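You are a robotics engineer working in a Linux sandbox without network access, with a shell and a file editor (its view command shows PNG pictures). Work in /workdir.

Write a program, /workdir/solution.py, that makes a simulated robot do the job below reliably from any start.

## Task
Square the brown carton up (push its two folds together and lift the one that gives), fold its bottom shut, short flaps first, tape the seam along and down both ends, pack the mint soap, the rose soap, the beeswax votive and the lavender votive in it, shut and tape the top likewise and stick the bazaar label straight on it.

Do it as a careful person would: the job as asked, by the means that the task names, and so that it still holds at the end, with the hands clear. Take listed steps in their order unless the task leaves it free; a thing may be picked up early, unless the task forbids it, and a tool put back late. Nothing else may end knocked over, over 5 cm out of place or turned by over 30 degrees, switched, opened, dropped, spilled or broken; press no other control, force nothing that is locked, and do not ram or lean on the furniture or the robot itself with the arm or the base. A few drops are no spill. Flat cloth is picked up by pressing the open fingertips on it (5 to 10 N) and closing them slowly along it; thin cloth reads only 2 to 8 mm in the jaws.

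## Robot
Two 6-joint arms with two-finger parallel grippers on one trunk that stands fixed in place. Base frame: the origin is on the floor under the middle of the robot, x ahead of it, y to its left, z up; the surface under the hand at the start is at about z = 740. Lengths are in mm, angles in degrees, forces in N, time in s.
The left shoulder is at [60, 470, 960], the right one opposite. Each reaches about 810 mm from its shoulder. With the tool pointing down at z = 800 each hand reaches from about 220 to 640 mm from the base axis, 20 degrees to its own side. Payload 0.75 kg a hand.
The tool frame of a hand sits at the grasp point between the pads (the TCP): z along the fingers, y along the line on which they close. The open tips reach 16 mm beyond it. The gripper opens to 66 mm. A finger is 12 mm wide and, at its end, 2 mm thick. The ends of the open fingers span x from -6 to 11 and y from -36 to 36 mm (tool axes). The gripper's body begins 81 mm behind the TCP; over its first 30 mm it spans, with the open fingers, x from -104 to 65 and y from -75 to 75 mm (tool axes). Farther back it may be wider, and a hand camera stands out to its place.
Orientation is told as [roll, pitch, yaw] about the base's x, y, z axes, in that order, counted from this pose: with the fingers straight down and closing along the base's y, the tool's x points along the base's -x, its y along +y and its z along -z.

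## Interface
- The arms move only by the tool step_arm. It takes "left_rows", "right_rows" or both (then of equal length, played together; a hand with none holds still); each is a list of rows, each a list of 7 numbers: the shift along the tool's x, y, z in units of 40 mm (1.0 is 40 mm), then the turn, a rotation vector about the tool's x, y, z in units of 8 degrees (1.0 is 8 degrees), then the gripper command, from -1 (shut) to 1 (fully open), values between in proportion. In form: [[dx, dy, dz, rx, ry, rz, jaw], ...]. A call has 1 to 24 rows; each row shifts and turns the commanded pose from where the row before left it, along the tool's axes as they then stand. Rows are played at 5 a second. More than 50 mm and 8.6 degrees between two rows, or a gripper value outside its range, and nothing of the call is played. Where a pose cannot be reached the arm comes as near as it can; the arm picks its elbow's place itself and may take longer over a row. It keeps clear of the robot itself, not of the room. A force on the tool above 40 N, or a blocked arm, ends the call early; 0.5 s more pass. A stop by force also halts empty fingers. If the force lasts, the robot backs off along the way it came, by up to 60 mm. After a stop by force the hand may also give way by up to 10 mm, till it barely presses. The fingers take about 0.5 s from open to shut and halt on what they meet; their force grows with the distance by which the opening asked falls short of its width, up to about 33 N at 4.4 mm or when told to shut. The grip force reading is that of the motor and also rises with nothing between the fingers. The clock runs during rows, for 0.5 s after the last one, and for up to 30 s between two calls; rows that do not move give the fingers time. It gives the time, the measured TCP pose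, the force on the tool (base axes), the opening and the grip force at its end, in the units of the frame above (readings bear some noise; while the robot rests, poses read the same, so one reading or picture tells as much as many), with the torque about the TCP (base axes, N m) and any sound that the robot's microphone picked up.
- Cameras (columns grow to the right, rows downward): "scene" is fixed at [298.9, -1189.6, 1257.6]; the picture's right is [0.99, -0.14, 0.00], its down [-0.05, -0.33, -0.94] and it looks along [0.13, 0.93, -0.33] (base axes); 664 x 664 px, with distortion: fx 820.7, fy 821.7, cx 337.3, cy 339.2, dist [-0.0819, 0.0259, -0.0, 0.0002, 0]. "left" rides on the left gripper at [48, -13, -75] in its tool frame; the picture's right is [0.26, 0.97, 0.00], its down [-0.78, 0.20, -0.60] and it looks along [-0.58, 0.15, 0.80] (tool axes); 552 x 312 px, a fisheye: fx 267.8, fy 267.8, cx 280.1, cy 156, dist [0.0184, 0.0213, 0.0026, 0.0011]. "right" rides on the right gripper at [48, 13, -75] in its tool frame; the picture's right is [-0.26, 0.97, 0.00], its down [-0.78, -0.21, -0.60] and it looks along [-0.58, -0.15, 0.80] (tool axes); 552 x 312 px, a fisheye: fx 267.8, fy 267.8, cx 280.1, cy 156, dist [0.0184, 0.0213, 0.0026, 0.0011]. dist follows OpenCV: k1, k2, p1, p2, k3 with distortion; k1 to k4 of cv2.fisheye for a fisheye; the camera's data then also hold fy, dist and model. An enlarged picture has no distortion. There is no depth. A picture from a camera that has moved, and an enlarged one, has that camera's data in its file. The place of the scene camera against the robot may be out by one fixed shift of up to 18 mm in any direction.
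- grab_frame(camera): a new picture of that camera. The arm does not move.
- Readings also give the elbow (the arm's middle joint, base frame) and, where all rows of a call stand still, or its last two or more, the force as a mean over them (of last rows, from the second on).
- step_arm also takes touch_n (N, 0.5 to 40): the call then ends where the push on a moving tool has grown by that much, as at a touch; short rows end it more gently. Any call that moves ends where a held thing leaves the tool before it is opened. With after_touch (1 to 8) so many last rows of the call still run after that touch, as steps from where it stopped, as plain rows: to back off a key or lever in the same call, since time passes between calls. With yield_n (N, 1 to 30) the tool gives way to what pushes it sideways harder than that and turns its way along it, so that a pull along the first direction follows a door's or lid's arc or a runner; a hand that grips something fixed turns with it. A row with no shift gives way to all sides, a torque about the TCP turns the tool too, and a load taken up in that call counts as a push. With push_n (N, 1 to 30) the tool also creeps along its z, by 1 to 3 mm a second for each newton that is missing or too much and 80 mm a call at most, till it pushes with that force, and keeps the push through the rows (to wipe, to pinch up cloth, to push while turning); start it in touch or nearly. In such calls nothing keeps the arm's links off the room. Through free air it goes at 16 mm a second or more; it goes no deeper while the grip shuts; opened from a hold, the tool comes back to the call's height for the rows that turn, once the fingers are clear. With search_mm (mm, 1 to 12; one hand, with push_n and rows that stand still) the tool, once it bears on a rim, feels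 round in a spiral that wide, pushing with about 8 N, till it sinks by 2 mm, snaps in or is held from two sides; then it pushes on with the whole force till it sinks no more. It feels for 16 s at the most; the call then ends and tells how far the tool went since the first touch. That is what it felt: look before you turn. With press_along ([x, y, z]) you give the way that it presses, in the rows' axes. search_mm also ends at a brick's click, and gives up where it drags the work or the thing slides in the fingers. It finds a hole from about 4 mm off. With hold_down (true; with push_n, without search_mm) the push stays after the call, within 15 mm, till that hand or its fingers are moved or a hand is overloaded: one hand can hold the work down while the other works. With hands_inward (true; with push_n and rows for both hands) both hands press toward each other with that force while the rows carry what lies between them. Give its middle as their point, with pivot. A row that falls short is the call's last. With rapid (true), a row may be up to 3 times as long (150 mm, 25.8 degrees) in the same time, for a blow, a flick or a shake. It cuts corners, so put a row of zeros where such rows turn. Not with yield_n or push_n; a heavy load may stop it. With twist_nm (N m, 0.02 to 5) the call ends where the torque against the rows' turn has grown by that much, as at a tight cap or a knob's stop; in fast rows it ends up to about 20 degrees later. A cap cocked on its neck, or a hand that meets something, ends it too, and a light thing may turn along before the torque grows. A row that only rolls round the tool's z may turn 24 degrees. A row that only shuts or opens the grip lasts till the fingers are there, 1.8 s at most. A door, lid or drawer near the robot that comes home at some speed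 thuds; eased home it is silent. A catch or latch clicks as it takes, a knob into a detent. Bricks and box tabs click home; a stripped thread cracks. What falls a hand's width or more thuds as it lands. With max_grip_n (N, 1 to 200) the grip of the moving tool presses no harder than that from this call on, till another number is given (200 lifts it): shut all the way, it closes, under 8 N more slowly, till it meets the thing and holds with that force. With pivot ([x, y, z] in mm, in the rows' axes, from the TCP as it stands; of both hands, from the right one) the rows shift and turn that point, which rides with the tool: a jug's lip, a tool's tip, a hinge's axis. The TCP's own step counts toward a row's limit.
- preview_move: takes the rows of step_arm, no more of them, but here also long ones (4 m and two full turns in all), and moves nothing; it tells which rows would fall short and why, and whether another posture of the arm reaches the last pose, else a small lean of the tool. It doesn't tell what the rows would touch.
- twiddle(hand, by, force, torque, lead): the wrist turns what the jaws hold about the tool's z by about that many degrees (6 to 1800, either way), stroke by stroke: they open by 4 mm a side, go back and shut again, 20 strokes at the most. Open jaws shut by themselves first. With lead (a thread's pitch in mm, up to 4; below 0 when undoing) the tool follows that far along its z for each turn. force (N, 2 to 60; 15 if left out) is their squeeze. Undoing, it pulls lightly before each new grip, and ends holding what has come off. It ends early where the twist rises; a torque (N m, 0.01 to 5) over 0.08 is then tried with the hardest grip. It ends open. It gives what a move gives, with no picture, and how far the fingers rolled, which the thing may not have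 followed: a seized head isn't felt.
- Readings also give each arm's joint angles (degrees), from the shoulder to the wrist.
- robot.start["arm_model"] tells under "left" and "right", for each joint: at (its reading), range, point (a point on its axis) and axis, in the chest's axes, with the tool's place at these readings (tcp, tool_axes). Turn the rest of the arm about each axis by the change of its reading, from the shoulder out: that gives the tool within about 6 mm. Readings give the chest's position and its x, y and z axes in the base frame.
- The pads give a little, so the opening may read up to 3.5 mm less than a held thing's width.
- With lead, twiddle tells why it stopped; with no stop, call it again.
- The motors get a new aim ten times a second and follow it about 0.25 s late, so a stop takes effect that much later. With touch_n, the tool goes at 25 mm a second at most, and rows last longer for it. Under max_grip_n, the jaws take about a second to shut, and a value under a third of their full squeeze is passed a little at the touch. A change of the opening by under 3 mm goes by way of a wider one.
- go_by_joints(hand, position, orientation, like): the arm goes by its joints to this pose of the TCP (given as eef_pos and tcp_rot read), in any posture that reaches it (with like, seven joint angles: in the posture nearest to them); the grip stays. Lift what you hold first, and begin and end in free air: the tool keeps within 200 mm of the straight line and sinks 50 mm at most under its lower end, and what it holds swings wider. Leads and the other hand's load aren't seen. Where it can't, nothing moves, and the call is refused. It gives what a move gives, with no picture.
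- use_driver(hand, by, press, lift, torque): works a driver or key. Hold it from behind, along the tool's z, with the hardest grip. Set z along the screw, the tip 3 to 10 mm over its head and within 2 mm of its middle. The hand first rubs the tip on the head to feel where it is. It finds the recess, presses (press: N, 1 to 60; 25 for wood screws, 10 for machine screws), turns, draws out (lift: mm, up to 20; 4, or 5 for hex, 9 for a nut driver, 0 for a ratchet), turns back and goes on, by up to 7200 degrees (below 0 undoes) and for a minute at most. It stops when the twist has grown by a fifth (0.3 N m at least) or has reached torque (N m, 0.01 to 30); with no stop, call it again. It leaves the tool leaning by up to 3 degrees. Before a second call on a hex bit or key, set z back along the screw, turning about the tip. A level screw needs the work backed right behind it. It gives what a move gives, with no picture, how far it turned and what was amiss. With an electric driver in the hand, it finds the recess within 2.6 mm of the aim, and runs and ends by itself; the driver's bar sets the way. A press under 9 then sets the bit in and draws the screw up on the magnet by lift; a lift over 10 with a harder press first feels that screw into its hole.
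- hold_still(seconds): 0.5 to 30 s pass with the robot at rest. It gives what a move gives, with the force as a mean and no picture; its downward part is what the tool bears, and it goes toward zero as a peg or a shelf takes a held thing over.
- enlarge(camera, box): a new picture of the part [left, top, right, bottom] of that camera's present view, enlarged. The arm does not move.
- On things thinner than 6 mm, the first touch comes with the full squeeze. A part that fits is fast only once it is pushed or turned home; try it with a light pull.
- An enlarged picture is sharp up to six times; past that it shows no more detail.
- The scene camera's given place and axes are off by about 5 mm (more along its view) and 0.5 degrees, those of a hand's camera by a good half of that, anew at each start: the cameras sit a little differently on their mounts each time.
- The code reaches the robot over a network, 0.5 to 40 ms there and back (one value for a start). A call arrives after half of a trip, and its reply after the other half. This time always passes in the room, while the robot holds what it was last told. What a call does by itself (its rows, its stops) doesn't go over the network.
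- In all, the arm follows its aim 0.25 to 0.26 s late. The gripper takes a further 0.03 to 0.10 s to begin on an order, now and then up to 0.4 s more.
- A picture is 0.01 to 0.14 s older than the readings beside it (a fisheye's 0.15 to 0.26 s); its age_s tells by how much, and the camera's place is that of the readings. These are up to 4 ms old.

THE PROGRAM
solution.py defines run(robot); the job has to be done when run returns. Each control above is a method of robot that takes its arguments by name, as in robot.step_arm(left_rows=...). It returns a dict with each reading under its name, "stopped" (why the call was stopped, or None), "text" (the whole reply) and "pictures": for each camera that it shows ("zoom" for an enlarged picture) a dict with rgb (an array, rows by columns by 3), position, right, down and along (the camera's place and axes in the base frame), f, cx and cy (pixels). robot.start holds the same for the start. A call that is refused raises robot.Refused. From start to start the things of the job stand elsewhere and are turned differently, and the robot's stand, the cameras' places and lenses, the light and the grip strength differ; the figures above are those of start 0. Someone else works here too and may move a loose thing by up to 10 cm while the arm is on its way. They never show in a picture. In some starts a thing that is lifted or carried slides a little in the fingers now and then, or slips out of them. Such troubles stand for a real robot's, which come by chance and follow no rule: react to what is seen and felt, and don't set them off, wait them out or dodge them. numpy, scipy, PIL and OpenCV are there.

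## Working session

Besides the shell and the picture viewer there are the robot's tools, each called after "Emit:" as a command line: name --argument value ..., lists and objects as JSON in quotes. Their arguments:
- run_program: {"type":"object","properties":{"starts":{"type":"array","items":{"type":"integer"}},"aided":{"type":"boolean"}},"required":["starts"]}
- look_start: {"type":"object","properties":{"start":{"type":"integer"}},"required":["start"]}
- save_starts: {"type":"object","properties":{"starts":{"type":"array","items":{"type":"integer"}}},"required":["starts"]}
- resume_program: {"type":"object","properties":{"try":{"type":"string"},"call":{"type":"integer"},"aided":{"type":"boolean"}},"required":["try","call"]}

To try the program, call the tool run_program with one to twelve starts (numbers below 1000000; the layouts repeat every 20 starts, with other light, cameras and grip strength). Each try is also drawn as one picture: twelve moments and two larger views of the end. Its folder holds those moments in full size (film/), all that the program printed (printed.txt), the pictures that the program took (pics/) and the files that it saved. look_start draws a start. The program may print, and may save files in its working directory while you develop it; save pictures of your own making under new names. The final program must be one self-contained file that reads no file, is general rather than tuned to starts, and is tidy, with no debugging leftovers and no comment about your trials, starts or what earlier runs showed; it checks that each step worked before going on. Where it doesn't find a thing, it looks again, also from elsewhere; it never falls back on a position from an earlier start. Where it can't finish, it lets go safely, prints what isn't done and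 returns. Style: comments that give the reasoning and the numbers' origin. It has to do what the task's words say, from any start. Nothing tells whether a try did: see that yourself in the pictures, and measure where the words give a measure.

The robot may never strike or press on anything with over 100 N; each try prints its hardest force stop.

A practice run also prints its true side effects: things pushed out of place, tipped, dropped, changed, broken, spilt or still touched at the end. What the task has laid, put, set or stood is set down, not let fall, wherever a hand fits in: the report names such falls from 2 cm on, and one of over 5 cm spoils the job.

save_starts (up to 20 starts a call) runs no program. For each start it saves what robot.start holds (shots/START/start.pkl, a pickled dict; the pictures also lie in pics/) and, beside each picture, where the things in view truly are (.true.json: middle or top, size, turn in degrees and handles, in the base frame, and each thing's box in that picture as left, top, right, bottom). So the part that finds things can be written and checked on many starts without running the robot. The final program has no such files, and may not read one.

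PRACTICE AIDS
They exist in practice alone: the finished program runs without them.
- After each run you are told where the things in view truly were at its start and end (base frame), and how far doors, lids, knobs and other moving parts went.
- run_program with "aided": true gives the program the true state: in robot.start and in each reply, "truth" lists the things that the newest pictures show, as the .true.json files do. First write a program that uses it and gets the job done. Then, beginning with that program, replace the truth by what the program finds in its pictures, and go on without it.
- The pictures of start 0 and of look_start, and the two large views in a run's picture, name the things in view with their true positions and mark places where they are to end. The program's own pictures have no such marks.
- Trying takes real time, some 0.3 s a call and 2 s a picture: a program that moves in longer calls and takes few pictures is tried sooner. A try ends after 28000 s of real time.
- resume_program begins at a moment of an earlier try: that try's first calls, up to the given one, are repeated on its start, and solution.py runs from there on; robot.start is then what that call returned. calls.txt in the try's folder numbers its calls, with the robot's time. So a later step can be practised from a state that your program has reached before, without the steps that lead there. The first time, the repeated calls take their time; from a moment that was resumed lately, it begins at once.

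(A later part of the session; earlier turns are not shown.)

```bash
cd /workdir; cat fin/01kin.py fin/02room.py
```

```text
"""Makes up the brown carton, packs it, tapes it and labels it.

The hand cameras first measure the arms' own errors against the flat carton. From then on every step is
planned from a fresh look, done, and checked by sight, sound or feel before the next one begins.
Lengths are in mm, angles in degrees, forces in N.
"""
import copy
import math
import re
from collections import namedtuple
from itertools import product

import cv2
import numpy as np
from scipy.spatial.transform import Rotation


class Trouble(Exception):
    """A step that cannot go on; the message tells what was seen or felt."""


# ---------------------------------------------------------------- geometry

X, Y, Z = np.eye(3)
NIL = np.zeros(3)
DOWN = np.diag([-1.0, 1.0, -1.0])      # the tool's axes at roll = pitch = yaw = 0
SIDE = {"left": 1.0, "right": -1.0}


def vec(*values):
    return np.array(values, float)


def norm(v):
    return np.linalg.norm(v, axis=-1)


def unit(v):
    return v / norm(v)


def sind(deg):
    return math.sin(math.radians(deg))


def cosd(deg):
    return math.cos(math.radians(deg))


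def wrap(deg, period=360.0):
    return (deg + period / 2) % period - period / 2


def heading(deg):
    return vec(cosd(deg), sind(deg), 0)


def azimuth(v):
    return np.degrees(np.arctan2(v[..., 1], v[..., 0]))


def level(p, z):
    return vec(p[0], p[1], z)


def from_rotvec(v):
    return cv2.Rodrigues(np.radians(v))[0]


def rotvec(R):
    return np.degrees(Rotation.from_matrix(R).as_rotvec() if np.trace(R) < 0 else cv2.Rodrigues(R)[0].ravel())


def turn(axis, deg):
    """The rotation about a unit axis; a stack of them for an array of angles."""
    if np.isscalar(deg):
        return from_rotvec(axis * deg)
    x, y, z = axis
    K, a = np.array([[0, -z, y], [z, 0, -x], [-y, x, 0]]), np.radians(deg)[..., None, None]
    return np.eye(3) + np.sin(a) * K + (1 - np.cos(a)) * (K @ K)


def aim(az, lean, roll=0.0):
    """Tool axes with the fingers leaning from straight down toward azimuth az, then rolled.

    Unrolled, the jaws close level, with the small camera below and the big bracket on top.
    """
    return turn(Z, az) @ turn(Y, -lean) @ DOWN @ turn(Z, roll)


def tcp(tip, R):
    """The tool's place when the middle of the fingertips is at tip."""
    return tip - R[:, 2] * 16


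# ---------------------------------------------------------------- the arms' kinematics

# Link lengths and joint ranges as arm_model gives them.
UPPER, UPPER_BEND, FORE, HAND = math.hypot(60, 300), math.degrees(math.atan2(60, 300)), 300.0, 199.8
Q_LOW, Q_HIGH = vec(-175, -104, 2, -175, -105, -175), vec(175, 70, 178, 175, 126, 175)
FLANGE = turn(Y, -90) @ DOWN


def shoulder(hand):
    return vec(60, 470 * SIDE[hand], 960)


def chain(hand, q):
    """The elbow, the wrist, the six joint axes and the tool's axes, for one posture or a stack of them."""
    s, (q1, q2, q3, q4, q5, q6) = -SIDE[hand], np.transpose(q)
    R1 = turn(Z, s * q1)
    elbow = shoulder(hand) + R1 @ turn(Y, q2) @ vec(60, 0, 300)
    R3 = R1 @ turn(Y, q2 + q3 - 90)
    R5 = R3 @ turn(X, s * q4) @ turn(Y, q5)
    axes = s * R1 @ Z, R1 @ Y, R1 @ Y, s * R3 @ X, R5 @ Y, s * R5 @ X
    return elbow, elbow + R3 @ X * FORE, axes, R5 @ turn(X, s * q6) @ FLANGE


def tool_pose(hand, q):
    _, wrist, _, R = chain(hand, q)
    return wrist + R @ Z * HAND, R


def postures(hand, p, R):
    """Joint angles (elbow up) for both ways of the wrist, for one pose or a stack; NaN out of reach."""
    s = -SIDE[hand]
    w = p - R @ Z * HAND - shoulder(hand)
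    d = norm(w)
    d = np.where((60 < d) & (d < UPPER + FORE), d, np.nan)
    rise = np.degrees(np.arcsin(w @ Z / d))
    at_shoulder = np.degrees(np.arccos((UPPER ** 2 + d * d - FORE ** 2) / (2 * UPPER * d)))
    at_elbow = np.degrees(np.arccos((UPPER ** 2 + FORE ** 2 - d * d) / (2 * UPPER * FORE)))
    q1, q2, q3 = azimuth(w), 90 - rise - at_shoulder - UPPER_BEND, 180 - at_elbow + UPPER_BEND
    M = turn(Y, np.asarray(90 - q2 - q3)) @ turn(Z, -q1) @ R @ FLANGE.T
    q5 = np.degrees(np.arccos(np.clip(M[..., 0, 0], -1, 1)))
    q4, q6 = np.degrees([np.arctan2(M[..., 1, 0], -M[..., 2, 0]), np.arctan2(M[..., 0, 1], M[..., 0, 2])])
    return np.array([np.transpose([s * q1, q2, q3, s * q4, q5, s * q6]),
                     np.transpose([s * q1, q2, q3, s * wrap(q4 + 180), -q5, s * wrap(q6 + 180)])])


def nearest_posture(hand, p, R, like):
    found = [q for q in postures(hand, p, R) if np.all(q > Q_LOW + 1) and np.all(q < Q_HIGH - 1)]
    return min(found, key=lambda q: np.abs(q - like).sum(), default=None)


def follow(hand, way):
    """(strain, postures) of the easier way of the wrist along straight legs; strain is inf if neither does."""
    places, axes = [way[0].p[None]], [way[0].R[None]]
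    for a, b in zip(way, way[1:]):
        v = rotvec(a.R.T @ b.R)
        t = np.linspace(0, 1, math.ceil(max(norm(b.p - a.p) / 25, norm(v) / 8, 0.1)) + 1)[1:]
        places.append(a.p + (b.p - a.p) * t[:, None])
        axes.append(a.R @ turn(v / max(norm(v), 1e-9), norm(v) * t))
    best = (math.inf, None)
    for qs in postures(hand, np.concatenate(places), np.concatenate(axes)):
        if np.all((qs > Q_LOW + 6) & (qs < Q_HIGH - 6)) and np.all(np.abs(np.diff(qs, axis=0)) < 40):
            # A stretched elbow and a straight wrist are where the arm follows worst.
            strain = max((45 - qs[:, 2].min()) / 15, (28 - np.abs(qs[:, 4]).min()) / 15, 0.2 * (qs[0, 4] < 0))
            best = min(best, (strain, qs), key=lambda found: found[0])
    return best


# ---------------------------------------------------------------- keeping clear of things

Box = namedtuple("Box", "p R half round", defaults=(False,))      # a round one is a cylinder about its z
TABLE_Z = 740.0


def block(centre, yaw, size, is_round=False):
    return Box(vec(*centre), turn(Z, yaw), vec(*size) / 2, is_round)


def moved(boxes, p, R):
    return [box._replace(p=p + R @ box.p, R=R @ box.R) for box in boxes]


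def box_gaps(box, points):
    d = np.abs((points - box.p) @ box.R)
    if box.round:
        d = np.stack([norm(d[..., :2]), 0 * d[..., 0], d[..., 2]], -1)
    d = d - box.half
    return norm(np.maximum(d, 0)) + np.minimum(d.max(-1), 0)


def hand_balls(hand, jaw):
    """Balls (x, y, z, radius) in the tool's frame that cover the hand, as measured on enlarged pictures."""
    balls = [(48, -13 * SIDE[hand], -75, 18), (-55, 0, -128, 20), (-92, 9, -114, 21), (-92, -9, -114, 21),
             (0, 0, -130, 35), (0, 0, -165, 33), (0, 0, -200, 38)]
    for s in (-1, 1):
        y = jaw / 2
        balls += [(2, s * (y + 1), 10, 6), (2, s * (y + 4), -6, 11), (0, s * (y + 5), -72, 16)]
        for x in (-1, 1):
            balls += [(7 * x, s * (y + 10), -28, 12), (16 * x, s * (y + 13), -52, 14),
                      (18 * x, s * 20, -96, 18), (12 * x, s * 58, -96, 18)]
    return np.array(balls, float)


def arm_balls(hand, qs, carried):
    """Centres and radii of the balls round a forearm, its hand and what that carries, for a stack of postures."""
    elbow, wrist, _, R = chain(hand, np.atleast_2d(qs))
    on_hand = (wrist + R @ Z * HAND)[:, None] + carried[:, :3] @ R.transpose(0, 2, 1)
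    on_arm = elbow[:, None] + (wrist - elbow)[:, None] * np.arange(7)[:, None] / 7
    return np.concatenate([on_hand, on_arm], 1), np.concatenate([carried[:, 3], np.full(7, 36.0)])


class Room(dict):
    """The things to keep clear of, as lists of boxes by name."""

    def __init__(self):
        # The robot's own stand ends 172 ahead of its middle and is 833 high.
        super().__init__(table=[block((600, 0, TABLE_Z - 200), 0, (2000, 3000, 400))],
                         stand=[block((-128, 0, 633), 0, (600, 1400, 400))])

    def gaps(self, hand, qs, carried, other=None, skip=()):
        """The least gap to each thing (and to the other arm's balls), for each posture."""
        points, radii = arm_balls(hand, qs, carried)
        found = {name: np.min([(box_gaps(box, points) - radii).min(1) for box in boxes], 0)
                 for name, boxes in self.items() if not name.startswith(tuple(skip))}
        if other is not None:
            found["other arm"] = (norm(points[:, :, None] - other[0]) - radii[:, None] - other[1]).min((1, 2))
        return found

    def route(self, hand, start, goal, carried, other, margin=28.0):
        """Postures to pass through from start to goal with that margin, which dwindles only near the ends."""
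        weight = vec(1, 1, 0.8, 0.3, 0.45, 0.25)      # about how far each joint moves the hand
        ends = np.array([start, goal])
        at_ends = np.array(list(self.gaps(hand, ends, carried, other).values()))
        end_points = arm_balls(hand, ends, carried)[0]

        def free(qs):
            gaps = np.array(list(self.gaps(hand, qs, carried, other).values()))
            away = norm(arm_balls(hand, qs, carried)[0][:, None] - end_points).max(-1)
            return np.all(gaps >= np.minimum(margin, (at_ends[:, None] - 3 + 0.15 * away).min(-1)), axis=0)

        def length(*qs):
            return sum(norm((b - a) * weight) for a, b in zip(qs, qs[1:]))

        def joined(a, b):
            return free(np.linspace(a, b, int(length(a, b) / 1.5) + 2)).all()

        if joined(start, goal):
            return [goal]
        rng = np.random.default_rng(0)
        for spread in (10, 20, 35):
            vias = start + (goal - start) * rng.uniform(-0.1, 1.1, (300, 1)).clip(0, 1)
            vias = np.clip(vias + rng.normal(0, spread, (300, 6)), Q_LOW + 8, Q_HIGH - 8)
            vias = vias[vias[:, 2] > 30]
            firsts, lasts = [], []
            for q in sorted(vias[free(vias)], key=lambda via: length(start, via, goal))[:80]:
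                reached, leads_on = joined(start, q), joined(q, goal)
                if reached and leads_on:
                    return [q, goal]
                firsts += [q] * int(reached)
                lasts += [q] * int(leads_on)
            for a, b in sorted(product(firsts, lasts), key=lambda pair: length(start, *pair, goal))[:80]:
                if joined(a, b):
                    return [a, b, goal]
        return None
```

```bash
cd /workdir; cat fin/03see.py fin/04arm.py
```

```text
# ---------------------------------------------------------------- pictures

# Hue, saturation and the play in hue of each colour, once the table's grey is made neutral.
COLOURS = {"card": (34, 0.43, 15), "green": (130, 0.26, 35), "pink": (338, 0.24, 24), "yellow": (48, 0.68, 14),
           "violet": (270, 0.30, 28), "red": (2, 0.62, 14), "tape": (30, 0.72, 9)}


def ramp(x, low, high):
    return np.clip((x - low) / (high - low), 0, 1)


class View:
    """A hand camera's fisheye picture: turns points of the base frame into pixels, and pixels into colours."""

    def __init__(self, picture, hand, read_p, read_R, read_q):
        self.hand, self.read = hand, (read_p, read_R, read_q)
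        u, _, vt = np.linalg.svd(np.column_stack([picture["right"], picture["down"], picture["along"]]))
        self.p, self.R = vec(*picture["position"]), u @ vt
        self.mount = read_R.T @ (self.p - read_p), read_R.T @ self.R
        self.f, self.c = vec(picture["f"], picture["fy"]), vec(picture["cx"], picture["cy"])
        self.k = picture["dist"]
        self.rgb = np.ascontiguousarray(picture["rgb"])
        # The nearly grey parts, mostly the table, tell the colour cast and the exposure.
        some = self.rgb[::4, ::4].reshape(-1, 3).astype(np.float32)
        some = some[(some.max(1) > 90) & (some.max(1) < 245) & (some.min(1) > 0.85 * some.max(1))]
        grey = np.median(some, 0) if len(some) > 200 else np.float32([170, 170, 170])
        self.hsv = cv2.split(cv2.cvtColor(self.rgb / grey, cv2.COLOR_RGB2HSV))
        self.blind = np.zeros(self.rgb.shape[:2], bool)
        self.maps = {}

    def corrected(self, errors):
        """The same picture, from where the camera truly was if its arm has those errors."""
        view = copy.copy(self)
        p, R = errors.true_pose(self.hand, *self.read)
        view.p, view.R = p + R @ (self.mount[0] + errors.camera), R @ from_rotvec(errors.tilt) @ self.mount[1]
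        return view

    def pixels(self, points):
        c = (points - self.p) @ self.R
        r = np.maximum(norm(c[..., :2]), 1e-9)
        a = np.minimum(np.arctan2(r, c[..., 2]), 1.5)
        a = a * np.polyval([*self.k[::-1], 1], a * a)
        return c[..., :2] * (a / r)[..., None] * self.f + self.c

    def hide(self, centres, radii):
        """Marks the robot's own black parts, which lie within those balls, as telling nothing."""
        cover = np.zeros(self.blind.shape, np.uint8)
        for pixel, distance, radius in zip(self.pixels(centres), norm(centres - self.p), radii + 9):
            if distance > radius:
                cv2.circle(cover, pixel.astype(int), int(self.f[0] * math.asin(radius / distance)), 1, -1)
        _, s, v = self.hsv
        black = cover & ((v < 0.22) | (v < 0.62) & (s < 0.27))
        self.blind |= cv2.dilate(black, np.ones((3, 3))) > 0

    def colour(self, name):
        """How well each pixel matches a colour, from 0 to 1; NaN where the robot is in the way."""
        if name not in self.maps:
            h, s, v = self.hsv
            if name == "black":
                match = ramp(v, 0.85, 0.5) * ramp(s, 0.45, 0.3)
            elif name == "white":
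                match = ramp(v, 0.6, 1.35) * ramp(s, 0.3, 0.15)
            elif name == "shade":      # no match, but the brightness, in which a step of 8 % makes an edge
                match = 2.5 * np.log(v + 0.05)
            elif name == "table":
                match = ramp(np.abs(v - 1), 0.45, 0.3) * ramp(s, 0.15, 0.09)
            else:
                hue, saturation, play = COLOURS[name]
                match = ramp(s / saturation, 0.25, 0.85) * np.exp(-(wrap(h - hue) / play) ** 4) * ramp(v, 0.12, 0.25)
                if name in ("green", "pink"):
                    match = self.with_glare(match * ramp(s, 0.6, 0.5))
            self.maps[name] = np.where(self.blind, np.nan, match).astype(np.float32)
        return self.maps[name]

    def with_glare(self, match):
        """Glare bleaches a soap's top, which still belongs to the coloured sides that it adjoins."""
        glare = ((self.rgb.max(2) > 250) | (self.hsv[2] > 1.35)) & (self.hsv[1] < 0.22)
        count, labels, stats, _ = cv2.connectedComponentsWithStats(np.uint8(glare))
        border = np.bincount(labels[cv2.dilate(np.uint8(match > 0.5), np.ones((3, 3))) > 0], minlength=count)
        adjoins = (border > np.sqrt(stats[:, cv2.CC_STAT_AREA])) & (np.arange(count) > 0)
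        return np.maximum(match, adjoins[labels])

    def sample(self, name, points):
        """That colour's match at a grid of points."""
        return sample(self.colour(name), self.pixels(points))


def sample(image, pixels):
    pixels = pixels.astype(np.float32)
    return cv2.remap(image, pixels[..., 0], pixels[..., 1], cv2.INTER_LINEAR, borderValue=math.nan)


# ---------------------------------------------------------------- fitting outlines to pictures

SQUARE = np.array([(1, 1), (-1, 1), (-1, -1), (1, -1)], float)
CIRCLE = np.array([(cosd(a), sind(a)) for a in np.arange(0, 360, 22.5)]) * 1.01
Fit = namedtuple("Fit", "x share count doubt")


def faces(box):
    """A box's cross-section, and the normals and distances of its faces: the sides, then top and bottom."""
    corners = (CIRCLE if box.round else SQUARE) * box.half[:2]
    normals = np.cross(np.roll(corners, -1, 0) @ [X, Y] - corners @ [X, Y], Z)
    normals /= norm(normals)[:, None]
    return corners, np.vstack([normals, Z, -Z]), np.r_[(normals[:, :2] * corners).sum(1), box.half[2], box.half[2]]


def first_hit(boxes, eye, points):
    """Where the lines from the eye through the points first meet a box: 1 is at the point, inf is nowhere."""
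    found = np.full(points.shape[:-1], np.inf)
    for box in boxes:
        _, normals, distances = faces(box)
        rate = (points - eye) @ box.R @ normals.T
        t = (distances - normals @ box.R.T @ (eye - box.p)) / np.where(np.abs(rate) < 1e-9, 1e-9, rate)
        enter, leave = np.where(rate < 0, t, 0).max(-1), np.where(rate > 0, t, np.inf).min(-1)
        found = np.where(enter < leave, np.minimum(found, enter), found)
    return found


def placed(boxes, index, local):
    places, axes = np.array([box.p for box in boxes]), np.array([box.R for box in boxes])
    return places[index] + np.einsum("nij,nj->ni", axes[index], local)


def outline(view, boxes, screens=(), inner=False, pitch=6.0):
    """Points about pitch pixels apart on the outline of the boxes, where no screen hides it.

    With inner, they lie instead on the edges at which one box stands in front of another.
    Gives each point's box, its place in that box's frame, and the outward direction in the picture.
    """
    index, local, along = [np.zeros(0, int)], [np.zeros((0, 3))], [np.zeros((0, 3))]
    for i, box in enumerate(boxes):
        corners, normals, distances = faces(box)
        facing = normals @ box.R.T @ (view.p - box.p) > distances
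        sides, step = facing[:-2], pitch * norm(view.p - box.p) / view.f[0]
        top, bottom = (corners @ [X, Y] + Z * z for z in (box.half[2], -box.half[2]))
        # An edge is on the outline where just one of its two faces is turned to the camera.
        seen = np.r_[sides != facing[-2], sides != facing[-1], sides != np.roll(sides, 1)]
        starts = np.vstack([top, bottom, bottom])[seen]
        runs = np.vstack([np.roll(top, -1, 0), np.roll(bottom, -1, 0), top])[seen] - starts
        counts = (norm(runs) / step + 0.75).astype(int)
        edge = np.repeat(np.arange(len(runs)), counts)
        t = (np.arange(len(edge)) - (np.cumsum(counts) - counts)[edge] + 0.5) / counts[edge]
        index.append(np.full(len(edge), i))
        local.append(starts[edge] + runs[edge] * t[:, None])
        along.append(runs[edge] @ box.R.T)
    index, local, along = map(np.concatenate, (index, local, along))
    points = placed(boxes, index, local)
    sight = points - view.p
    out = np.cross(along, sight)      # one pixel outward
    out *= (np.sign((out * (points - placed(boxes, index, 0 * local))).sum(1))
            * norm(sight) / view.f[0] / np.maximum(norm(out), 1e-9))[:, None]
    beside = first_hit(boxes, view.p, points + out * vec(0.4, 3)[:, None, None])
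    keep = (np.isfinite(beside) & (beside > 1 + 10 / norm(sight)) if inner else np.isinf(beside)).all(0)
    keep &= (first_hit(screens, view.p, points + out * vec(-3, 3)[:, None, None]) > 0.99).all(0)
    keep &= sight @ view.R[:, 2] > 0.3 * norm(sight)
    pixels = view.pixels(points)
    normal = (view.pixels(points + along / 100) - pixels)[:, ::-1] * (1, -1)
    normal *= (np.sign(((view.pixels(points + out) - pixels) * normal).sum(1)) / np.maximum(norm(normal), 1e-9))[:, None]
    return index[keep], local[keep], normal[keep]


def edges(image, pixels, normals, reach, either_way):
    """How far out along each normal the image drops most steeply, and by how much (NaN where it is hidden)."""
    steps, n = np.arange(-reach - 3, reach + 4), 2 * reach + 1
    values = sample(image, pixels[:, None] + normals[:, None] * steps[:, None])
    drop = sum(w * (values[:, 3 - k:3 - k + n] - values[:, 3 + k:3 + k + n]) for k, w in ((1, 0.4), (2, 0.4), (3, 0.2)))
    hidden, drop = np.isnan(drop[:, reach]), np.nan_to_num(np.tanh(np.abs(drop)) if either_way else drop)
    best = np.argmax(drop * (1 - 0.5 * (steps[3:-3] / (reach + 1)) ** 2), 1).clip(1, n - 2)
    a, b, c = (drop[np.arange(len(drop)), best + k] for k in (-1, 0, 1))
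    return best - reach + np.clip((c - a) / np.maximum(2 * (2 * b - a - c), 1e-6), -1, 1), np.where(hidden, np.nan, b)


def fit(model, guess, spread, reaches=(24, 24, 12, 12, 6, 6, 3, 3), start=None):
    """Moves the parameters till the model's outlines lie on the edges of their colours.

    model(parameters) lists (view, colour, boxes, screens); spread is how far each parameter may well lie from
    the guess. Each pass seeks edges within its reach in pixels. Also gives the share of the visible outline
    that ends on an edge, the number of such points, and each parameter's standard error.
    """
    guess, spread = vec(*guess), vec(*spread)
    x = vec(*(guess if start is None else start))
    for reach in reaches:
        marks, visible = {}, 0
        for i, (view, colour, boxes, screens) in enumerate(model(x)):
            index, local, normal = outline(view, boxes, screens, colour == "shade")
            if len(index):
                pixels = view.pixels(placed(boxes, index, local))
                offset, drop = edges(view.colour(colour), pixels, normal, reach, colour == "shade")
                good = drop > 0.2
                visible += np.isfinite(drop).sum()
                if good.any():
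                    marks[i] = [a[good] for a in (index, local, normal, (pixels * normal).sum(1) + offset, drop)]
        if not marks:
            return Fit(x, 0.0, 0, spread)

        def misses(parameters):
            parts = model(parameters)
            return np.concatenate([(parts[i][0].pixels(placed(parts[i][2], index, local)) * normal).sum(1) - goal
                                   for i, (index, local, normal, goal, _) in marks.items()])

        miss, strength = misses(x), ramp(np.concatenate([mark[4] for mark in marks.values()]), 0, 0.6)
        slope = np.column_stack([(misses(x + nudge) - miss) * 50 for nudge in np.diag(spread / 50)])
        step = np.zeros(len(x))
        for scale in reach * vec(1, 0.6, 0.4, 0.3, 0.3):
            # Far misses count little; and as neighbours err together, each counts as good to half the reach.
            weight = strength / (1 + ((miss + slope @ step) / scale) ** 2) ** 2 / (reach / 2) ** 2
            firmness = slope.T @ (slope * weight[:, None]) + np.eye(len(x))
            step = -np.linalg.solve(firmness, slope.T @ (weight * miss) + (x - guess) / spread)
        x = x + step * spread
    count = int((np.abs(miss + slope @ step) < 1.5).sum())
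    return Fit(x, min(1.0, count / max(visible, 1)), count, np.sqrt(np.diag(np.linalg.inv(firmness))) * spread)


CELL = 5.0      # the maps of the table, over all that the arms can reach, have cells this wide
CELLS = np.stack(np.meshgrid(np.arange(150, 850, CELL), np.arange(-800, 500, CELL), indexing="ij"), -1) @ [X, Y]


def chart(views, colour, z):
    """A map of where the views show a colour at height z, and of where they show anything."""
    total, seen = np.zeros((2, *CELLS.shape[:2]), np.float32)
    for view in views:
        match = view.sample(colour, CELLS + Z * z)
        # Near, steep views count most.
        weight = np.isfinite(match) * ((view.p[2] - z) / norm(CELLS + Z * z - view.p) ** 2 * 300) ** 3
        total += weight * np.nan_to_num(match)
        seen += weight
    return total / (seen + 1e-3), seen / (seen + 1e-3)


def search(views, parts, yaws, near=None, within=150.0):
    """(score, x, y, yaw) where coloured parts, given about the origin, best match the table's maps.

    A part scores by how much more of its colour lies on it than in a 20 mm band round it.
    """
    span = CELL * np.arange(-50, 51)
    grid = np.stack(np.meshgrid(span, span, indexing="ij"), -1) @ [X, Y]
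    heights = [np.mean([box.p[2] + np.abs(box.R[2]) @ box.half for box in boxes]) for _, boxes, _ in parts]
    maps = [chart(views, colour, z) for (colour, _, _), z in zip(parts, heights)]
    allowed = True if near is None else norm(CELLS - level(near, 0)) < within
    best = (-math.inf, 0.0, 0.0, 0.0)
    for yaw in yaws:
        score = 0.0
        for (_, boxes, _), (match, seen) in zip(parts, maps):
            gaps = np.min([box_gaps(box, grid + Z * box.p[2]) for box in moved(boxes, NIL, turn(Z, yaw))], 0)
            for sign, stencil in ((1, gaps < 1), (-1, (gaps > 5) & (gaps < 25))):
                sums = [cv2.filter2D(a, -1, np.float32(stencil / stencil.sum()), borderType=cv2.BORDER_CONSTANT)
                        for a in (match, seen)]
                score = score + (sign * sums[0] - 0.3 * (1 - sums[1])) / len(parts)
        cell = np.unravel_index(np.argmax(np.where(allowed, score, -9)), score.shape)
        best = max(best, (float(score[cell]), *CELLS[cell][:2], float(yaw)))
    return best


# ---------------------------------------------------------------- driving the arms

# The joints' friction and give, from readings in free air and against the table.
DEAD_BAND = vec(0.14, 0.62, 0.4, 0.2, 0.22, 0.2)      # how far a joint trails its command
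SAG = vec(0, -0.8, -0.42, 0, 0, 0)                    # what the arm's own weight adds to that
STIFF = vec(72, 330, 280, 40, 80, 20)                 # N m a radian
ROW_MM, ROW_DEG = 36.0, 6.2      # a row's limits (50 mm, 8.6 degrees), less room for the lead on friction
OPEN, SHUT = 66.0, 0.0

# A wanted pose with the jaws' opening and the force to push with; what is left out stays as it was.
Row = namedtuple("Row", "p R jaw push q", defaults=(None,) * 5)
STAY = Row()
Plan = namedtuple("Plan", "hand way qs gap worth")


def tip_row(tip, R, jaw=None, push=None):
    return Row(tcp(tip, R), R, jaw, push)


class Errors(namedtuple("Errors", "joints shift camera tilt")):
    """How an arm truly differs from its readings: its joints' zeros, its shoulder's place and its camera's mount."""

    @classmethod
    def of(cls, x):
        return cls(*np.split(x, [6, 9, 12]))

    def true_pose(self, hand, p, R, q):
        (p0, R0), (p1, R1) = tool_pose(hand, q), tool_pose(hand, q + self.joints)
        return p + p1 - p0 + self.shift, R1 @ R0.T @ R


class Arm:
    """One arm: where it truly is (at, axes), what is wanted (p, R, q), and the command sent to get that."""

    def __init__(self, hand, reply):
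        self.hand, self.errors = hand, Errors.of(np.zeros(15))
        self.bias, self.push, self.load = SAG.copy(), NIL, np.zeros((0, 4))
        self.jaw = min(OPEN, reply[hand + "_opening"])
        self.read(reply)
        self.restart(*self.neutral())

    def read(self, reply):
        h = self.hand
        self.reading = (vec(*reply[h + "_eef_pos"]),
                        Rotation.from_euler("xyz", reply[h + "_tcp_rot"], degrees=True).as_matrix() @ DOWN,
                        np.delete(vec(*reply[h + "_joint angles"]), 2))
        self.opening = reply[h + "_opening"]
        self.correct(self.errors)

    def correct(self, errors):
        self.errors = errors
        self.at, self.axes = errors.true_pose(self.hand, *self.reading)
        self.joints = self.reading[2] + errors.joints

    @property
    def tip(self):
        return self.at + self.axes[:, 2] * 16

    @property
    def busy(self):
        return self.push.any() or len(self.load) > 0

    def pose(self, q):
        p, R = tool_pose(self.hand, q)
        return p + self.errors.shift, R

    def posture(self, p, R, like):
        return nearest_posture(self.hand, p - self.errors.shift, R, like)

    def command(self, q, lead=0.0):
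        return tool_pose(self.hand, q - self.errors.joints + self.bias + lead)

    def present(self):
        """The posture that puts the tool where it stands; near the wrist's dead point, the joints as read."""
        found = postures(self.hand, self.at - self.errors.shift, self.axes)
        return next((q for q in found if np.abs(q - self.joints).max() < 10), self.joints)

    def neutral(self):
        """The command that would hold the tool where it stands."""
        return self.command(self.present())

    def restart(self, p, R):
        """The command is known to be this pose; what is wanted is where the tool stands."""
        self.sent, self.push = (p, R), NIL
        self.p, self.R, self.q = self.at, self.axes, self.joints
        q = nearest_posture(self.hand, p, R, self.reading[2])
        self.lead = np.zeros(6) if q is None else np.clip((q - self.reading[2] - self.bias) / DEAD_BAND, -1, 1)

    def resync(self):
        """After a move through free air: the command must be the one that leaves the tool here."""
        self.p, self.R, self.q = self.at, self.axes, self.present()
        self.sent = self.command(self.q, self.lead * DEAD_BAND)

    def balls(self, jaw=None):
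        return np.vstack([hand_balls(self.hand, max(self.jaw, self.opening) if jaw is None else jaw), self.load])

    def filled(self, way):
        """The way from the wanted pose on, with nothing left out."""
        rows = [Row(self.p, self.R, self.jaw, self.push)]
        for row in way:
            rows.append(Row(*(old if new is None else new for old, new in zip(rows[-1], row))))
        return rows

    def glide(self, start, goal, jaw, speed):
        """Rows that turn all joints evenly to a posture, which also passes the wrist's dead point."""
        marks = np.linspace(0, 1, 41)
        places, axes = self.pose(start + (goal - start) * marks[:, None])
        spins = np.array([norm(rotvec(a.T @ b)) for a, b in zip(axes, axes[1:])])
        cost = np.maximum(norm(np.diff(places, axis=0)) / min(ROW_MM, speed / 5), spins / ROW_DEG)
        total = np.r_[0, np.cumsum(np.maximum(cost, np.abs(goal - start).max() / 40 / 12) + 1e-6)]
        ts = np.interp(np.linspace(0, total[-1], math.ceil(total[-1]) + 1)[1:], total, marks)
        return [Row(*self.pose(q), jaw, NIL, q) for q in start + (goal - start) * ts[:, None]]

    def steps(self, rows):
        """Each wanted row with its posture, its lead on the friction and its command."""
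        last, lead, steps = self.q, self.lead, []
        for row in rows:
            q = self.posture(row.p, row.R, last) if row.q is None else row.q
            if q is None or np.abs(q - last).max() > 45:
                raise Trouble(f"the {self.hand} arm cannot reach {np.round(row.p)} that way")
            lead = np.clip(lead + (q - last) / 0.12, -1, 1)
            # To push, each joint is told to go on by as much as it gives under that force.
            elbow, wrist, axes, _ = chain(self.hand, q)
            levers = row.p - np.array([shoulder(self.hand)] * 2 + [elbow] + [wrist] * 3)
            give = np.degrees(np.cross(axes, levers) @ row.push / 1000 / STIFF)
            steps.append((row._replace(q=q), lead, self.command(q, lead * DEAD_BAND + give)))
            last = q
        return steps

    def encode(self, steps):
        """The steps as step_arm takes them, and the commands that they come to within its limits."""
        (p0, R0), rows, commands = self.sent, [], []
        for row, _, (p, R) in steps:
            shift, spin = R0.T @ (p - p0), rotvec(R0.T @ R)
            shift, spin = shift * 49.5 / max(norm(shift), 49.5), spin * 8.5 / max(norm(spin), 8.5)
            p0, R0 = p0 + R0 @ shift, R0 @ from_rotvec(spin)
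            rows.append([float(a) for a in (*shift / 40, *spin / 8, np.clip(row.jaw / 33 - 1, -1, 1))])
            commands.append((p0, R0))
        return rows, commands

    def played(self, steps, commands, stop):
        if not stop:
            (self.p, self.R, self.jaw, self.push, self.q), self.lead, _ = steps[-1]
            self.sent = commands[-1]
            return
        named = re.search(r"row (\d+)", stop)
        k = min(int(named.group(1)), len(steps)) - 1 if named else len(steps) - 1
        self.jaw = steps[k][0].jaw
        self.restart(*self.neutral())      # after a stop, the command is the measured pose


class Body:
    """The robot's calls, with both arms' true poses kept in the base frame."""

    def __init__(self, robot):
        self.robot, self.room, self.heard = robot, Room(), ""
        self.arms = {hand: Arm(hand, robot.start) for hand in SIDE}
        self.left, self.right = self.arms.values()

    def call(self, name, **arguments):
        try:
            reply = getattr(self.robot, name)(**arguments)
        except self.robot.Refused as refusal:
            raise Trouble(f"a call was refused: {refusal}") from refusal
        if "left_eef_pos" in reply:
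            for arm in self.arms.values():
                arm.read(reply)
        self.heard += f"{reply.get('heard') or ''} "
        return reply

    def play(self, rows, may_stop=False, **options):
        """Plays wanted rows for one hand or both. A stop is Trouble, or else its reason is returned."""
        steps = {hand: self.arms[hand].steps(some) for hand, some in rows.items()}
        for i in range(0, max(map(len, rows.values())), 24):
            coded = {hand: self.arms[hand].encode(some[i:i + 24]) for hand, some in steps.items()}
            stop = self.call("step_arm", **{hand + "_rows": coded[hand][0] for hand in rows}, **options)["stopped"]
            for hand in rows:
                self.arms[hand].played(steps[hand][i:i + 24], coded[hand][1], stop)
            if stop and may_stop:
                return stop
            if stop:
                raise Trouble(f"the {' and '.join(rows)} hand was stopped: {stop}")
        return None

    def together(self, ways, speed=60.0, **options):
        """Moves the hands along straight legs, leg by leg in step."""
        rows = {hand: [] for hand in ways}
        ways = [self.arms[hand].filled(way) for hand, way in ways.items()]
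        for legs in zip(*(zip(way, way[1:]) for way in ways)):
            spins = [rotvec(a.R.T @ b.R) for a, b in legs]
            n = math.ceil(max(*(norm(b.p - a.p) / min(ROW_MM, speed / 5) for a, b in legs),
                              *(norm(spin) / ROW_DEG for spin in spins), 1) - 1e-6)
            for some, (a, b), spin in zip(rows.values(), legs, spins):
                some += [Row(a.p + (b.p - a.p) * t, a.R @ from_rotvec(spin * t), b.jaw, a.push + (b.push - a.push) * t)
                         for t in np.arange(1, n + 1) / n]
        return self.play(rows, **options)

    def move(self, hand, *way, **options):
        return self.together({hand: way}, **options)

    def steer(self, hand, way, across):
        """Follows a way against a load: what the tool is off along across at one row is made up from the next on."""
        slack = 0.0
        for row in way:
            self.move(hand, row._replace(p=row.p + across * slack))
            slack = np.clip(slack + 0.8 * (row.p - self.arms[hand].at) @ across, -22, 22)

    def other(self, hand):
        """The balls round the other arm."""
        arm = self.left if hand == "right" else self.right
        points, radii = arm_balls(arm.hand, arm.q, arm.balls())
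        return points[0], radii

    def choose(self, hand, options, jaw=SHUT, skip=(), enough=20.0, other=None):
        """Of several (way, merit), the one that the arm follows best and with most room; None if it reaches none."""
        best, balls = None, self.arms[hand].balls(jaw)
        for way, merit in sorted(options, key=lambda option: -option[1]):
            if best and merit + enough <= best.worth:
                break
            way = self.arms[hand].filled(way)[1:] if any(row.p is None or row.R is None for row in way) else way
            strain, qs = follow(hand, way)
            if qs is not None and not (best and merit + enough - 20 * strain <= best.worth):
                # The table's height is known well, so the hand may come 15 mm nearer to it than to other things.
                gap = min(gaps.min() + 15 * (name == "table")
                          for name, gaps in self.room.gaps(hand, qs, balls, other, skip).items())
                # A millimetre of overlap weighs three times as much as one of spare room.
                worth = merit + min(gap, enough) + 2 * min(gap, 0) - 20 * strain - norm(qs[0] - self.arms[hand].q) / 100
                if not best or worth > best.worth:
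                    best = Plan(hand, way, qs, gap, worth)
        return best

    def go(self, hand, row, like=None, speed=200.0):
        """Goes to a pose through free air, round what stands in the room."""
        arm = self.arms[hand]
        jaw = arm.jaw if row.jaw is None else row.jaw
        if np.abs(arm.joints - arm.q).max() > 20:      # the wrist has gone the other way round its dead point
            arm.resync()
        goal = arm.posture(row.p, row.R, arm.q if like is None else like)
        for _ in range(3):
            balls = arm.balls(max(jaw, arm.opening))
            vias = goal is not None and self.room.route(hand, arm.q, goal, balls, self.other(hand))
            if not vias:
                raise Trouble(f"the {hand} arm finds no way to {np.round(row.p)}")
            rows = [each for a, b in zip([arm.q] + vias, vias) for each in arm.glide(a, b, jaw, speed)]
            self.play({hand: rows + rows[-1:]})
            if norm(arm.at - row.p) < 12 and np.abs(arm.joints - goal).max() < 4:
                return
            arm.resync()
        raise Trouble(f"the {hand} arm stays short of {np.round(row.p)}")

    def settle(self, *hands):
        """In free air: takes out what is left between the wanted pose and the true one."""
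        for _ in range(3):
            arms = [arm for arm in map(self.arms.get, hands) if norm(arm.p - arm.at) > 1.5]
            if not arms:
                return
            for arm in arms:
                error = arm.q - arm.joints
                off = np.abs(error) > 0.14
                # Only a joint that was pulled the right way and fell short shows a lasting load.
                arm.bias += np.where(off & (arm.lead * error > 0), np.clip(error, -1, 1), 0)
                arm.lead = np.where(off, np.sign(error), arm.lead)
            self.together({arm.hand: [STAY] for arm in arms})

    def begin(self, plan, what):
        """Goes to the start of a planned way and returns that way."""
        if plan is None:
            raise Trouble(f"no way is found to {what}")
        self.go(plan.hand, plan.way[0], plan.qs[0])
        self.settle(plan.hand)
        return plan.way

    def feel(self, hand, direction, reach, step=3.0, lag=3.0):
        """Steps along a direction and tells whether the hand was held up; it is left pressing by about lag mm.

        Friction makes the force reading jump by 10 N in free air, so a touch is told by the tool falling
        behind its command instead; and as a joint may stick for one step, it has to do so twice.
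        """
        arm = self.arms[hand]
        behind = [(arm.p - arm.at) @ direction] * 3
        for _ in range(math.ceil(reach / step) + 2):
            if self.move(hand, Row(arm.p + direction * step), may_stop=True):
                return True
            behind.append((arm.p - arm.at) @ direction)
            excess = behind[-1] - np.median(behind[-5:-2])
            if excess > max(lag, 1.3 * step) and min(np.diff(behind[-3:])) > 0.5 * step:
                self.move(hand, Row(arm.p - direction * (excess - lag)))
                return True
        return False

    def look(self, hand):
        arm = self.arms[hand]
        view = View(self.call("grab_frame", camera=hand)["pictures"][hand], hand, *arm.reading).corrected(arm.errors)
        for each in self.arms.values():
            points, radii = arm_balls(each.hand, each.joints, hand_balls(each.hand, each.opening))
            view.hide(points[0], radii)
        return view
```

```bash
cd /workdir; cat fin/05things.py fin/06find.py
```

```text
# ---------------------------------------------------------------- the things, as measured in pictures

LONG, WIDE, FLAP, BOARD = 220.0, 150.0, 75.0, 3.4      # the carton's inside, its flaps' length, its board
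HINGES = 47.3, 50.7      # from the middle of a wall to the creases of a short and of a long flap


class Carton:
    """The carton as a tube with x along its long walls and z toward the end that is being worked.

    Sides 0 and 2 face +x and -x and have the short flaps. skew is the angle between the walls;
    folds are the angles of that end's flaps, inward from straight, and then those of the far end's.
    """

    def __init__(self, p, R, skew=90.0, folds=(0,) * 8):
        self.p, self.R, self.skew, self.folds = p, R, skew, vec(*folds)

    @classmethod
    def lying(cls, x, y, yaw, skew):
        """On a long wall, whose left crease is at x, y, with the bottom flaps toward the robot."""
        u = heading(yaw)
        middle = vec(x, y, TABLE_Z + BOARD) + u * LONG / 2 + (u * cosd(skew) + Z * sind(skew)) * WIDE / 2
        return cls(middle, np.column_stack([u, Z, np.cross(u, Z)]), skew)

    @classmethod
    def standing(cls, x, y, yaw, skew, *folds):
        """On the edges of its far flaps while those are open, else on its shut bottom."""
        rise = BOARD / 2 if folds[5] > 45 else FLAP * cosd(folds[5])
        return cls(vec(x, y, TABLE_Z + rise + HINGES[1]), turn(Z, yaw), skew, folds)

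    @property
    def yaw(self):
        return azimuth(self.R[:, 0])

    def out(self, k):
        return self.R @ heading(90 * k + (0 if k % 2 else self.skew - 90))

    def wall(self, k):
        to_wall = heading(self.skew) * WIDE if k % 2 else X * LONG
        return self.p + self.R @ to_wall / 2 * (1 if k < 2 else -1) + self.out(k) * BOARD / 2

    def hinge(self, k):
        return self.wall(k) + self.R[:, 2] * HINGES[k % 2]

    def by_hinge(self, k, inward, up, along=0.0):
        """A point by a standing carton's crease; along is counterclockwise, seen from above."""
        return self.hinge(k) - self.out(k) * inward + Z * up + np.cross(Z, self.out(k)) * along

    def on_flap(self, k, fold, r, along=0.0):
        return self.by_hinge(k, r * sind(fold), r * cosd(fold), along)

    @property
    def top(self):
        """The middle of the seam, once the flaps are shut."""
        return self.p + Z * (HINGES[1] + BOARD / 2)

    def sides(self):
        """Each side's wall, its flap at the worked end and its far flap."""
        sides = []
        for k in range(4):
            R = np.column_stack([self.out(k), np.cross(self.R[:, 2], self.out(k)), self.R[:, 2]])
            width = LONG if k % 2 else WIDE
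            sides.append([Box(self.wall(k), R, vec(BOARD / 2, width / 2 + 1, HINGES[k % 2]))])
            for end, fold in ((1, self.folds[k]), (-1, self.folds[k + 4])):
                axes = R @ turn(Y, -end * fold)
                middle = self.wall(k) + (R[:, 2] * HINGES[k % 2] + axes[:, 2] * FLAP / 2) * end
                sides[-1].append(Box(middle, axes, vec(BOARD, width - 3, FLAP) / 2))
        return sides

    def boxes(self):
        return [box for side in self.sides() for box in side]


# A loose thing: its coloured parts, the boxes that it fills, and the turn after which it looks the same.
Kind = namedtuple("Kind", "parts solid period")


def soap(colour):
    """70 long, 46 wide and 26 high, with a paper band round its middle."""
    ends = [block((0, y, 753), 0, (44, 20, 25)) for y in (-24.5, 24.5)]
    return Kind([(colour, ends, [block((0, 0, 753), 0, (47, 28, 27))])], [block((0, 0, 753), 0, (46, 70, 26))], 180)


def votive(colour):
    """48 across and 36 high, with a paper band below its top 10."""
    top, band = block((0, 0, 771), 0, (48, 48, 10), True), block((0, 0, 753), 0, (48, 48, 25), True)
    return Kind([(colour, [top], [band])], [block((0, 0, 758), 0, (48, 48, 36), True)], 0)


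def tape_gun():
    """On its side; x runs along the handle to the roller."""
    handle, roll = block((-90.7, -17.3, 769), 0, (125.5, 22, 34)), block((36, 9, 768), 0, (107, 107, 50), True)
    nose = block((105, -35, 769), 0, (97, 55, 58))
    return Kind([("red", [handle], [roll, block((-15, -17, 760), 0, (30, 40, 50))]), ("tape", [roll], [handle, nose])],
                [handle, block((36, 9, 769), 0, (110, 110, 58), True), nose], 360)


def feeder():
    """x runs along the label, which stands out over the feeder's near edge."""
    label, case = block((0, 0, 815), 0, (114, 76, 0.6)), block((26, 0, 777), 0, (118, 120, 74))
    return Kind([("white", [label], []), ("black", [case], [label])], [label, case], 360)


FLAT = Carton.lying(-185, 0, 0, 2.0).boxes()      # the folded board keeps its walls 2 degrees apart
GOODS = {"beeswax votive": votive("yellow"), "lavender votive": votive("violet"),
         "mint soap": soap("green"), "rose soap": soap("pink")}
KINDS = {"flat carton": Kind([("card", FLAT, [])], FLAT, 180), "tape gun": tape_gun(), "label": feeder(), **GOODS}


def at_place(boxes, place):
    """Boxes given about the origin, moved to a place: x, y, yaw and, unless it is on the table, a rise."""
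    return moved(boxes, level(place, sum(place[3:])), turn(Z, place[2]))


def seen_parts(views, places, names, walls=()):
    """The named things' coloured parts in each view, with whatever may hide them, as fit takes them."""
    solids = {name: at_place(KINDS[name].solid, place) for name, place in places.items() if name != "flat carton"}
    parts = [(colour, at_place(boxes, places[name]), at_place(screens, places[name]) + list(walls)
              + [box for other in solids if other != name for box in solids[other]])
             for name in names for colour, boxes, screens in KINDS[name].parts]
    return [(view, *part) for view in views for part in parts]


def seek(views, name, near=None):
    """(score, place) of a thing by the maps of the table; yaws are told as they lie ahead of the robot."""
    kind = KINDS[name]
    first = -180 if name == "flat carton" else -90      # the carton's x points to the robot's right
    score, *place = search(views, kind.parts, range(first, first + max(kind.period, 1), 10), near)
    return score, vec(*place)


# How far an arm's joints, shoulder, camera and camera tilt may well be off.
ERROR_SPREAD = [1.5, 0.7, 0.7, 3, 2, 3] + [4] * 3 + [2.5] * 3 + [0.4] * 3


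def calibrate(views, places, errors, reaches):
    """Both arms' errors and the things' places, such that all views agree."""
    def unpack(x):
        return (dict(zip(places, x[30:].reshape(-1, 3))),
                dict(zip(SIDE, map(Errors.of, x[:30].reshape(2, -1)))))

    def model(x):
        places, errors = unpack(x)
        return seen_parts([view.corrected(errors[view.hand]) for view in views], places, places)

    found = fit(model, np.r_[np.zeros(30), *places.values()], ERROR_SPREAD * 2 + [25, 25, 12] * len(places), reaches,
                np.r_[*errors["left"], *errors["right"], *places.values()])
    return *unpack(found.x), found.share


def table_edges(views):
    """The x of the table's near edge and the y of its left one: where its grey sets in most steeply."""
    match, seen = chart(views, "table", TABLE_Z)
    xs, ys = CELLS[:, 0, 0], CELLS[0, :, 1]
    rise = cv2.blur(np.diff(match, axis=0) * seen[1:] * seen[:-1], (1, 3))[:, np.abs(ys + 220) < 350].mean(1)
    fall = cv2.blur(-np.diff(match, axis=1) * seen[:, 1:] * seen[:, :-1], (3, 1))[np.abs(xs - 500) < 150].mean(0)
    return xs[np.argmax(rise * (xs[1:] < 400))] + CELL / 2, ys[np.argmax(fall * (ys[1:] > 50))] + CELL / 2


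# ---------------------------------------------------------------- finding things

# Looks at the table as (x, y, azimuth, lean, roll). Each arm's set turns every joint widely, to show its error.
SURVEY = {"left": [(470, 60, -100, 75, 180), (440, -100, -60, 30, 90), (470, 60, -80, 45, -90),
                   (450, -300, -80, 45, -90), (470, 60, 0, 60, 180), (470, 60, 60, 30, 90)],
          "right": [(450, -300, 60, 75, 180), (450, -300, 120, 15, 0), (470, 60, 140, 45, 90),
                    (440, -100, 80, 45, 90), (450, -300, 0, 45, 180), (450, -300, -100, 30, -90)]}
PARK = {"left": Row(vec(320, 240, 1090), aim(-70, 22)), "right": Row(vec(310, -450, 1050), aim(40, 8))}
# Where to look for a thing that is not where it was.
SWEEP = [("left", 420, 100), ("right", 450, -200), ("right", 520, -500), ("left", 580, 100), ("right", 600, -150)]


def camera_axis(hand):
    return vec(-0.58, 0.15 * SIDE[hand], 0.8)


def looking(hand, target, R, distance):
    """The pose in which a hand's camera has the target in the middle of its picture."""
    return Row(target - R @ (vec(48, -13 * SIDE[hand], -75) + camera_axis(hand) * distance), R, OPEN)


def sound(found):
    """Whether a fit may be trusted: a right one has 55 to 100 % of its outline on edges, a wrong one under 35."""
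    return found.share > 0.45 and found.count >= 12


class Finder(Body):
    """Knows where the loose things and the carton are, and keeps the room up to date with them."""

    def __init__(self, robot):
        super().__init__(robot)
        self.places, self.carton, self.edges, self.views = {}, None, None, []
        self.room["far side"] = [block((855, 0, 900), 0, (330, 1400, 400))]      # where the leaflet stands

    def parked(self, hand):
        return norm(self.arms[hand].p - PARK[hand].p) < 1

    def park(self, *hands):
        for hand in hands:
            if not self.parked(hand) and not self.arms[hand].busy:
                self.go(hand, PARK[hand])

    def note(self, name, place):
        self.places[name] = place
        self.room[name] = at_place(KINDS[name].solid, place)

    def forget(self, name):
        del self.places[name], self.room[name]

    def note_carton(self, carton):
        self.carton = carton
        for k, (wall, flap, far_flap) in enumerate(carton.sides()):
            self.room[f"carton wall {k}"], self.room[f"carton flap {k}"] = [wall, far_flap], [flap]

    def survey(self):
        """Looks over the table from many postures, which finds the things and the arms' errors together."""
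        self.room["unknown"] = [block((600, 0, 780), 0, (800, 1400, 80))]
        views = [self.look(hand) for hand in SIDE]
        self.park(*SIDE)
        for hand, looks in SURVEY.items():
            views.append(self.look(hand))
            for x, y, *way in looks:
                self.go(hand, looking(hand, vec(x, y, TABLE_Z), aim(*way), 350))
                views.append(self.look(hand))
            self.park(hand)
        errors = {hand: arm.errors for hand, arm in self.arms.items()}
        # The big and the brightly coloured things show even in the blurred maps of the raw readings.
        for names, reaches in ((["flat carton", *GOODS], (36, 24, 16, 10)), (KINDS, (10, 6, 4, 3))):
            places, errors, share = calibrate(views, {name: seek(views, name)[1] for name in names}, errors, reaches)
            views = [view.corrected(errors[view.hand]) for view in views]
        if share < 0.6:
            raise Trouble("the pictures of the table do not agree with each other")
        for hand, arm in self.arms.items():
            arm.correct(errors[hand])
            arm.restart(*arm.sent)
        self.edges = table_edges(views)
        for name, place in places.items():
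            self.note(name, place)
        for name in places:
            self.find(name, views)
        del self.room["unknown"]

    def look_at(self, hand, target, distance=330.0, toward=None, slant=0.0):
        """A new view of a point, about slant from straight down and, if given, toward an azimuth."""
        options = []
        for az, lean, roll in product(range(-180, 180, 20), (0, 20, 40, 60), (0, 90, -90, 180)):
            R = aim(az, lean, roll)
            sight = R @ camera_axis(hand)
            wanted = aim(azimuth(sight) if toward is None else toward, slant)[:, 2]
            options.append(([looking(hand, target, R, distance)], -norm(sight - wanted) * 40))
        plan = self.choose(hand, options, OPEN, enough=30, other=self.other(hand))
        if plan is None:
            raise Trouble(f"the {hand} hand cannot look at {np.round(target)}")
        self.go(hand, plan.way[0], plan.qs[0])
        return self.look(hand)

    def refit(self, name, views):
        """Seeks a thing in these views: where it was, then near there, then anywhere."""
        walls = self.carton.boxes() if self.carton else []
        was = self.places[name]
        for near in (False, was, None):
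            guess = was if near is False else seek(views, name, near)[1]
            found = fit(lambda x: seen_parts(views, {**self.places, name: x}, [name], walls), guess, (20, 20, 15),
                        (16, 10, 6, 4, 3))
            if sound(found) and max(found.doubt[:2]) < 3:
                self.note(name, found.x)
                return True
        return False

    def find(self, name, views=()):
        """Finds a thing anew, in those views if it shows there, else by looking about. Tells how far it has moved."""
        was = self.places[name]
        if not (views and self.refit(name, views)):
            for hand, x, y in [("left" if was[1] > 0 else "right", *was[:2])] + SWEEP:
                hand = "right" if self.left.busy else hand
                self.park(*set(SIDE) - {hand})
                if self.refit(name, [self.look_at(hand, vec(x, y, TABLE_Z))]):
                    break
            else:
                raise Trouble(f"the {name} is not to be seen")
        change = self.places[name] - was
        return norm(change[:2]) + abs(wrap(change[2], KINDS[name].period or 1))

    def fit_carton(self, views, make, guesses, spread):
        """The best fit of make(*numbers) to the views from the guesses, and from places round the first if need be."""
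        screens = [box for name in self.places for box in self.room[name]]

        def model(x):
            boxes = make(*x).boxes()
            return [(view, colour, boxes, screens) for view in views for colour in ("card", "shade")]

        def fitted(guess):
            # The outer outline pulls the place in from afar; the inner edges are too many for that.
            rough = fit(lambda x: model(x)[::2], guess, np.r_[spread[:3], vec(*spread[3:]) / 2], (36, 24, 16)).x
            return fit(model, np.r_[rough[:3], guess[3:]], spread, (16, 12, 8, 6, 4, 3), rough)

        found = [fitted(guess) for guess in guesses]
        for distance, az in product((45, 90), range(0, 360, 60)):
            if max(each.share for each in found) < 0.68:
                found.append(fitted(np.r_[guesses[0][:2] + heading(az)[:2] * distance, guesses[0][2:]]))
        return max(found, key=lambda each: each.share)

    def see_tube(self, make, guesses, spread, looks):
        """Takes one look after another till the carton fits; tells whether it does.

        A look is (hand, toward, slant), or just (hand,) for one from where that hand is.
        """
        views = [self.look("left")] if self.parked("left") else []
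        for hand, *way in looks:
            views.append(self.look_at(hand, self.carton.p + Z * 40, 340, *way) if way else self.look(hand))
            found = self.fit_carton(views[-2:], make, guesses, spread)
            if found.share > 0.68 and found.count > 60 and max(found.doubt[:2]) < 2:
                self.note_carton(make(*found.x))
                self.views = views
                return True
        return False

    def see_carton(self, *changes, looks=(("right", 40, 25), ("right", 80, 45), ("right", 0, 35))):
        """Finds the standing carton anew. Each change, as {side: fold}, is one way that its flaps may stand now."""
        c = self.carton
        guesses = [np.r_[c.p[:2], c.yaw % 360, c.skew, [change.get(k, c.folds[k]) for k in range(8)]] for change in changes or [{}]]
        sway = 0.1 if c.folds[5] > 45 else 5      # it sways on its long far flaps while they are open
        if not self.see_tube(Carton.standing, guesses, (20, 20, 8, 5, 15, 15, 15, 15, 0.1, sway, 0.1, sway), looks):
            raise Trouble("the carton is not seen standing")
        return self.carton
```

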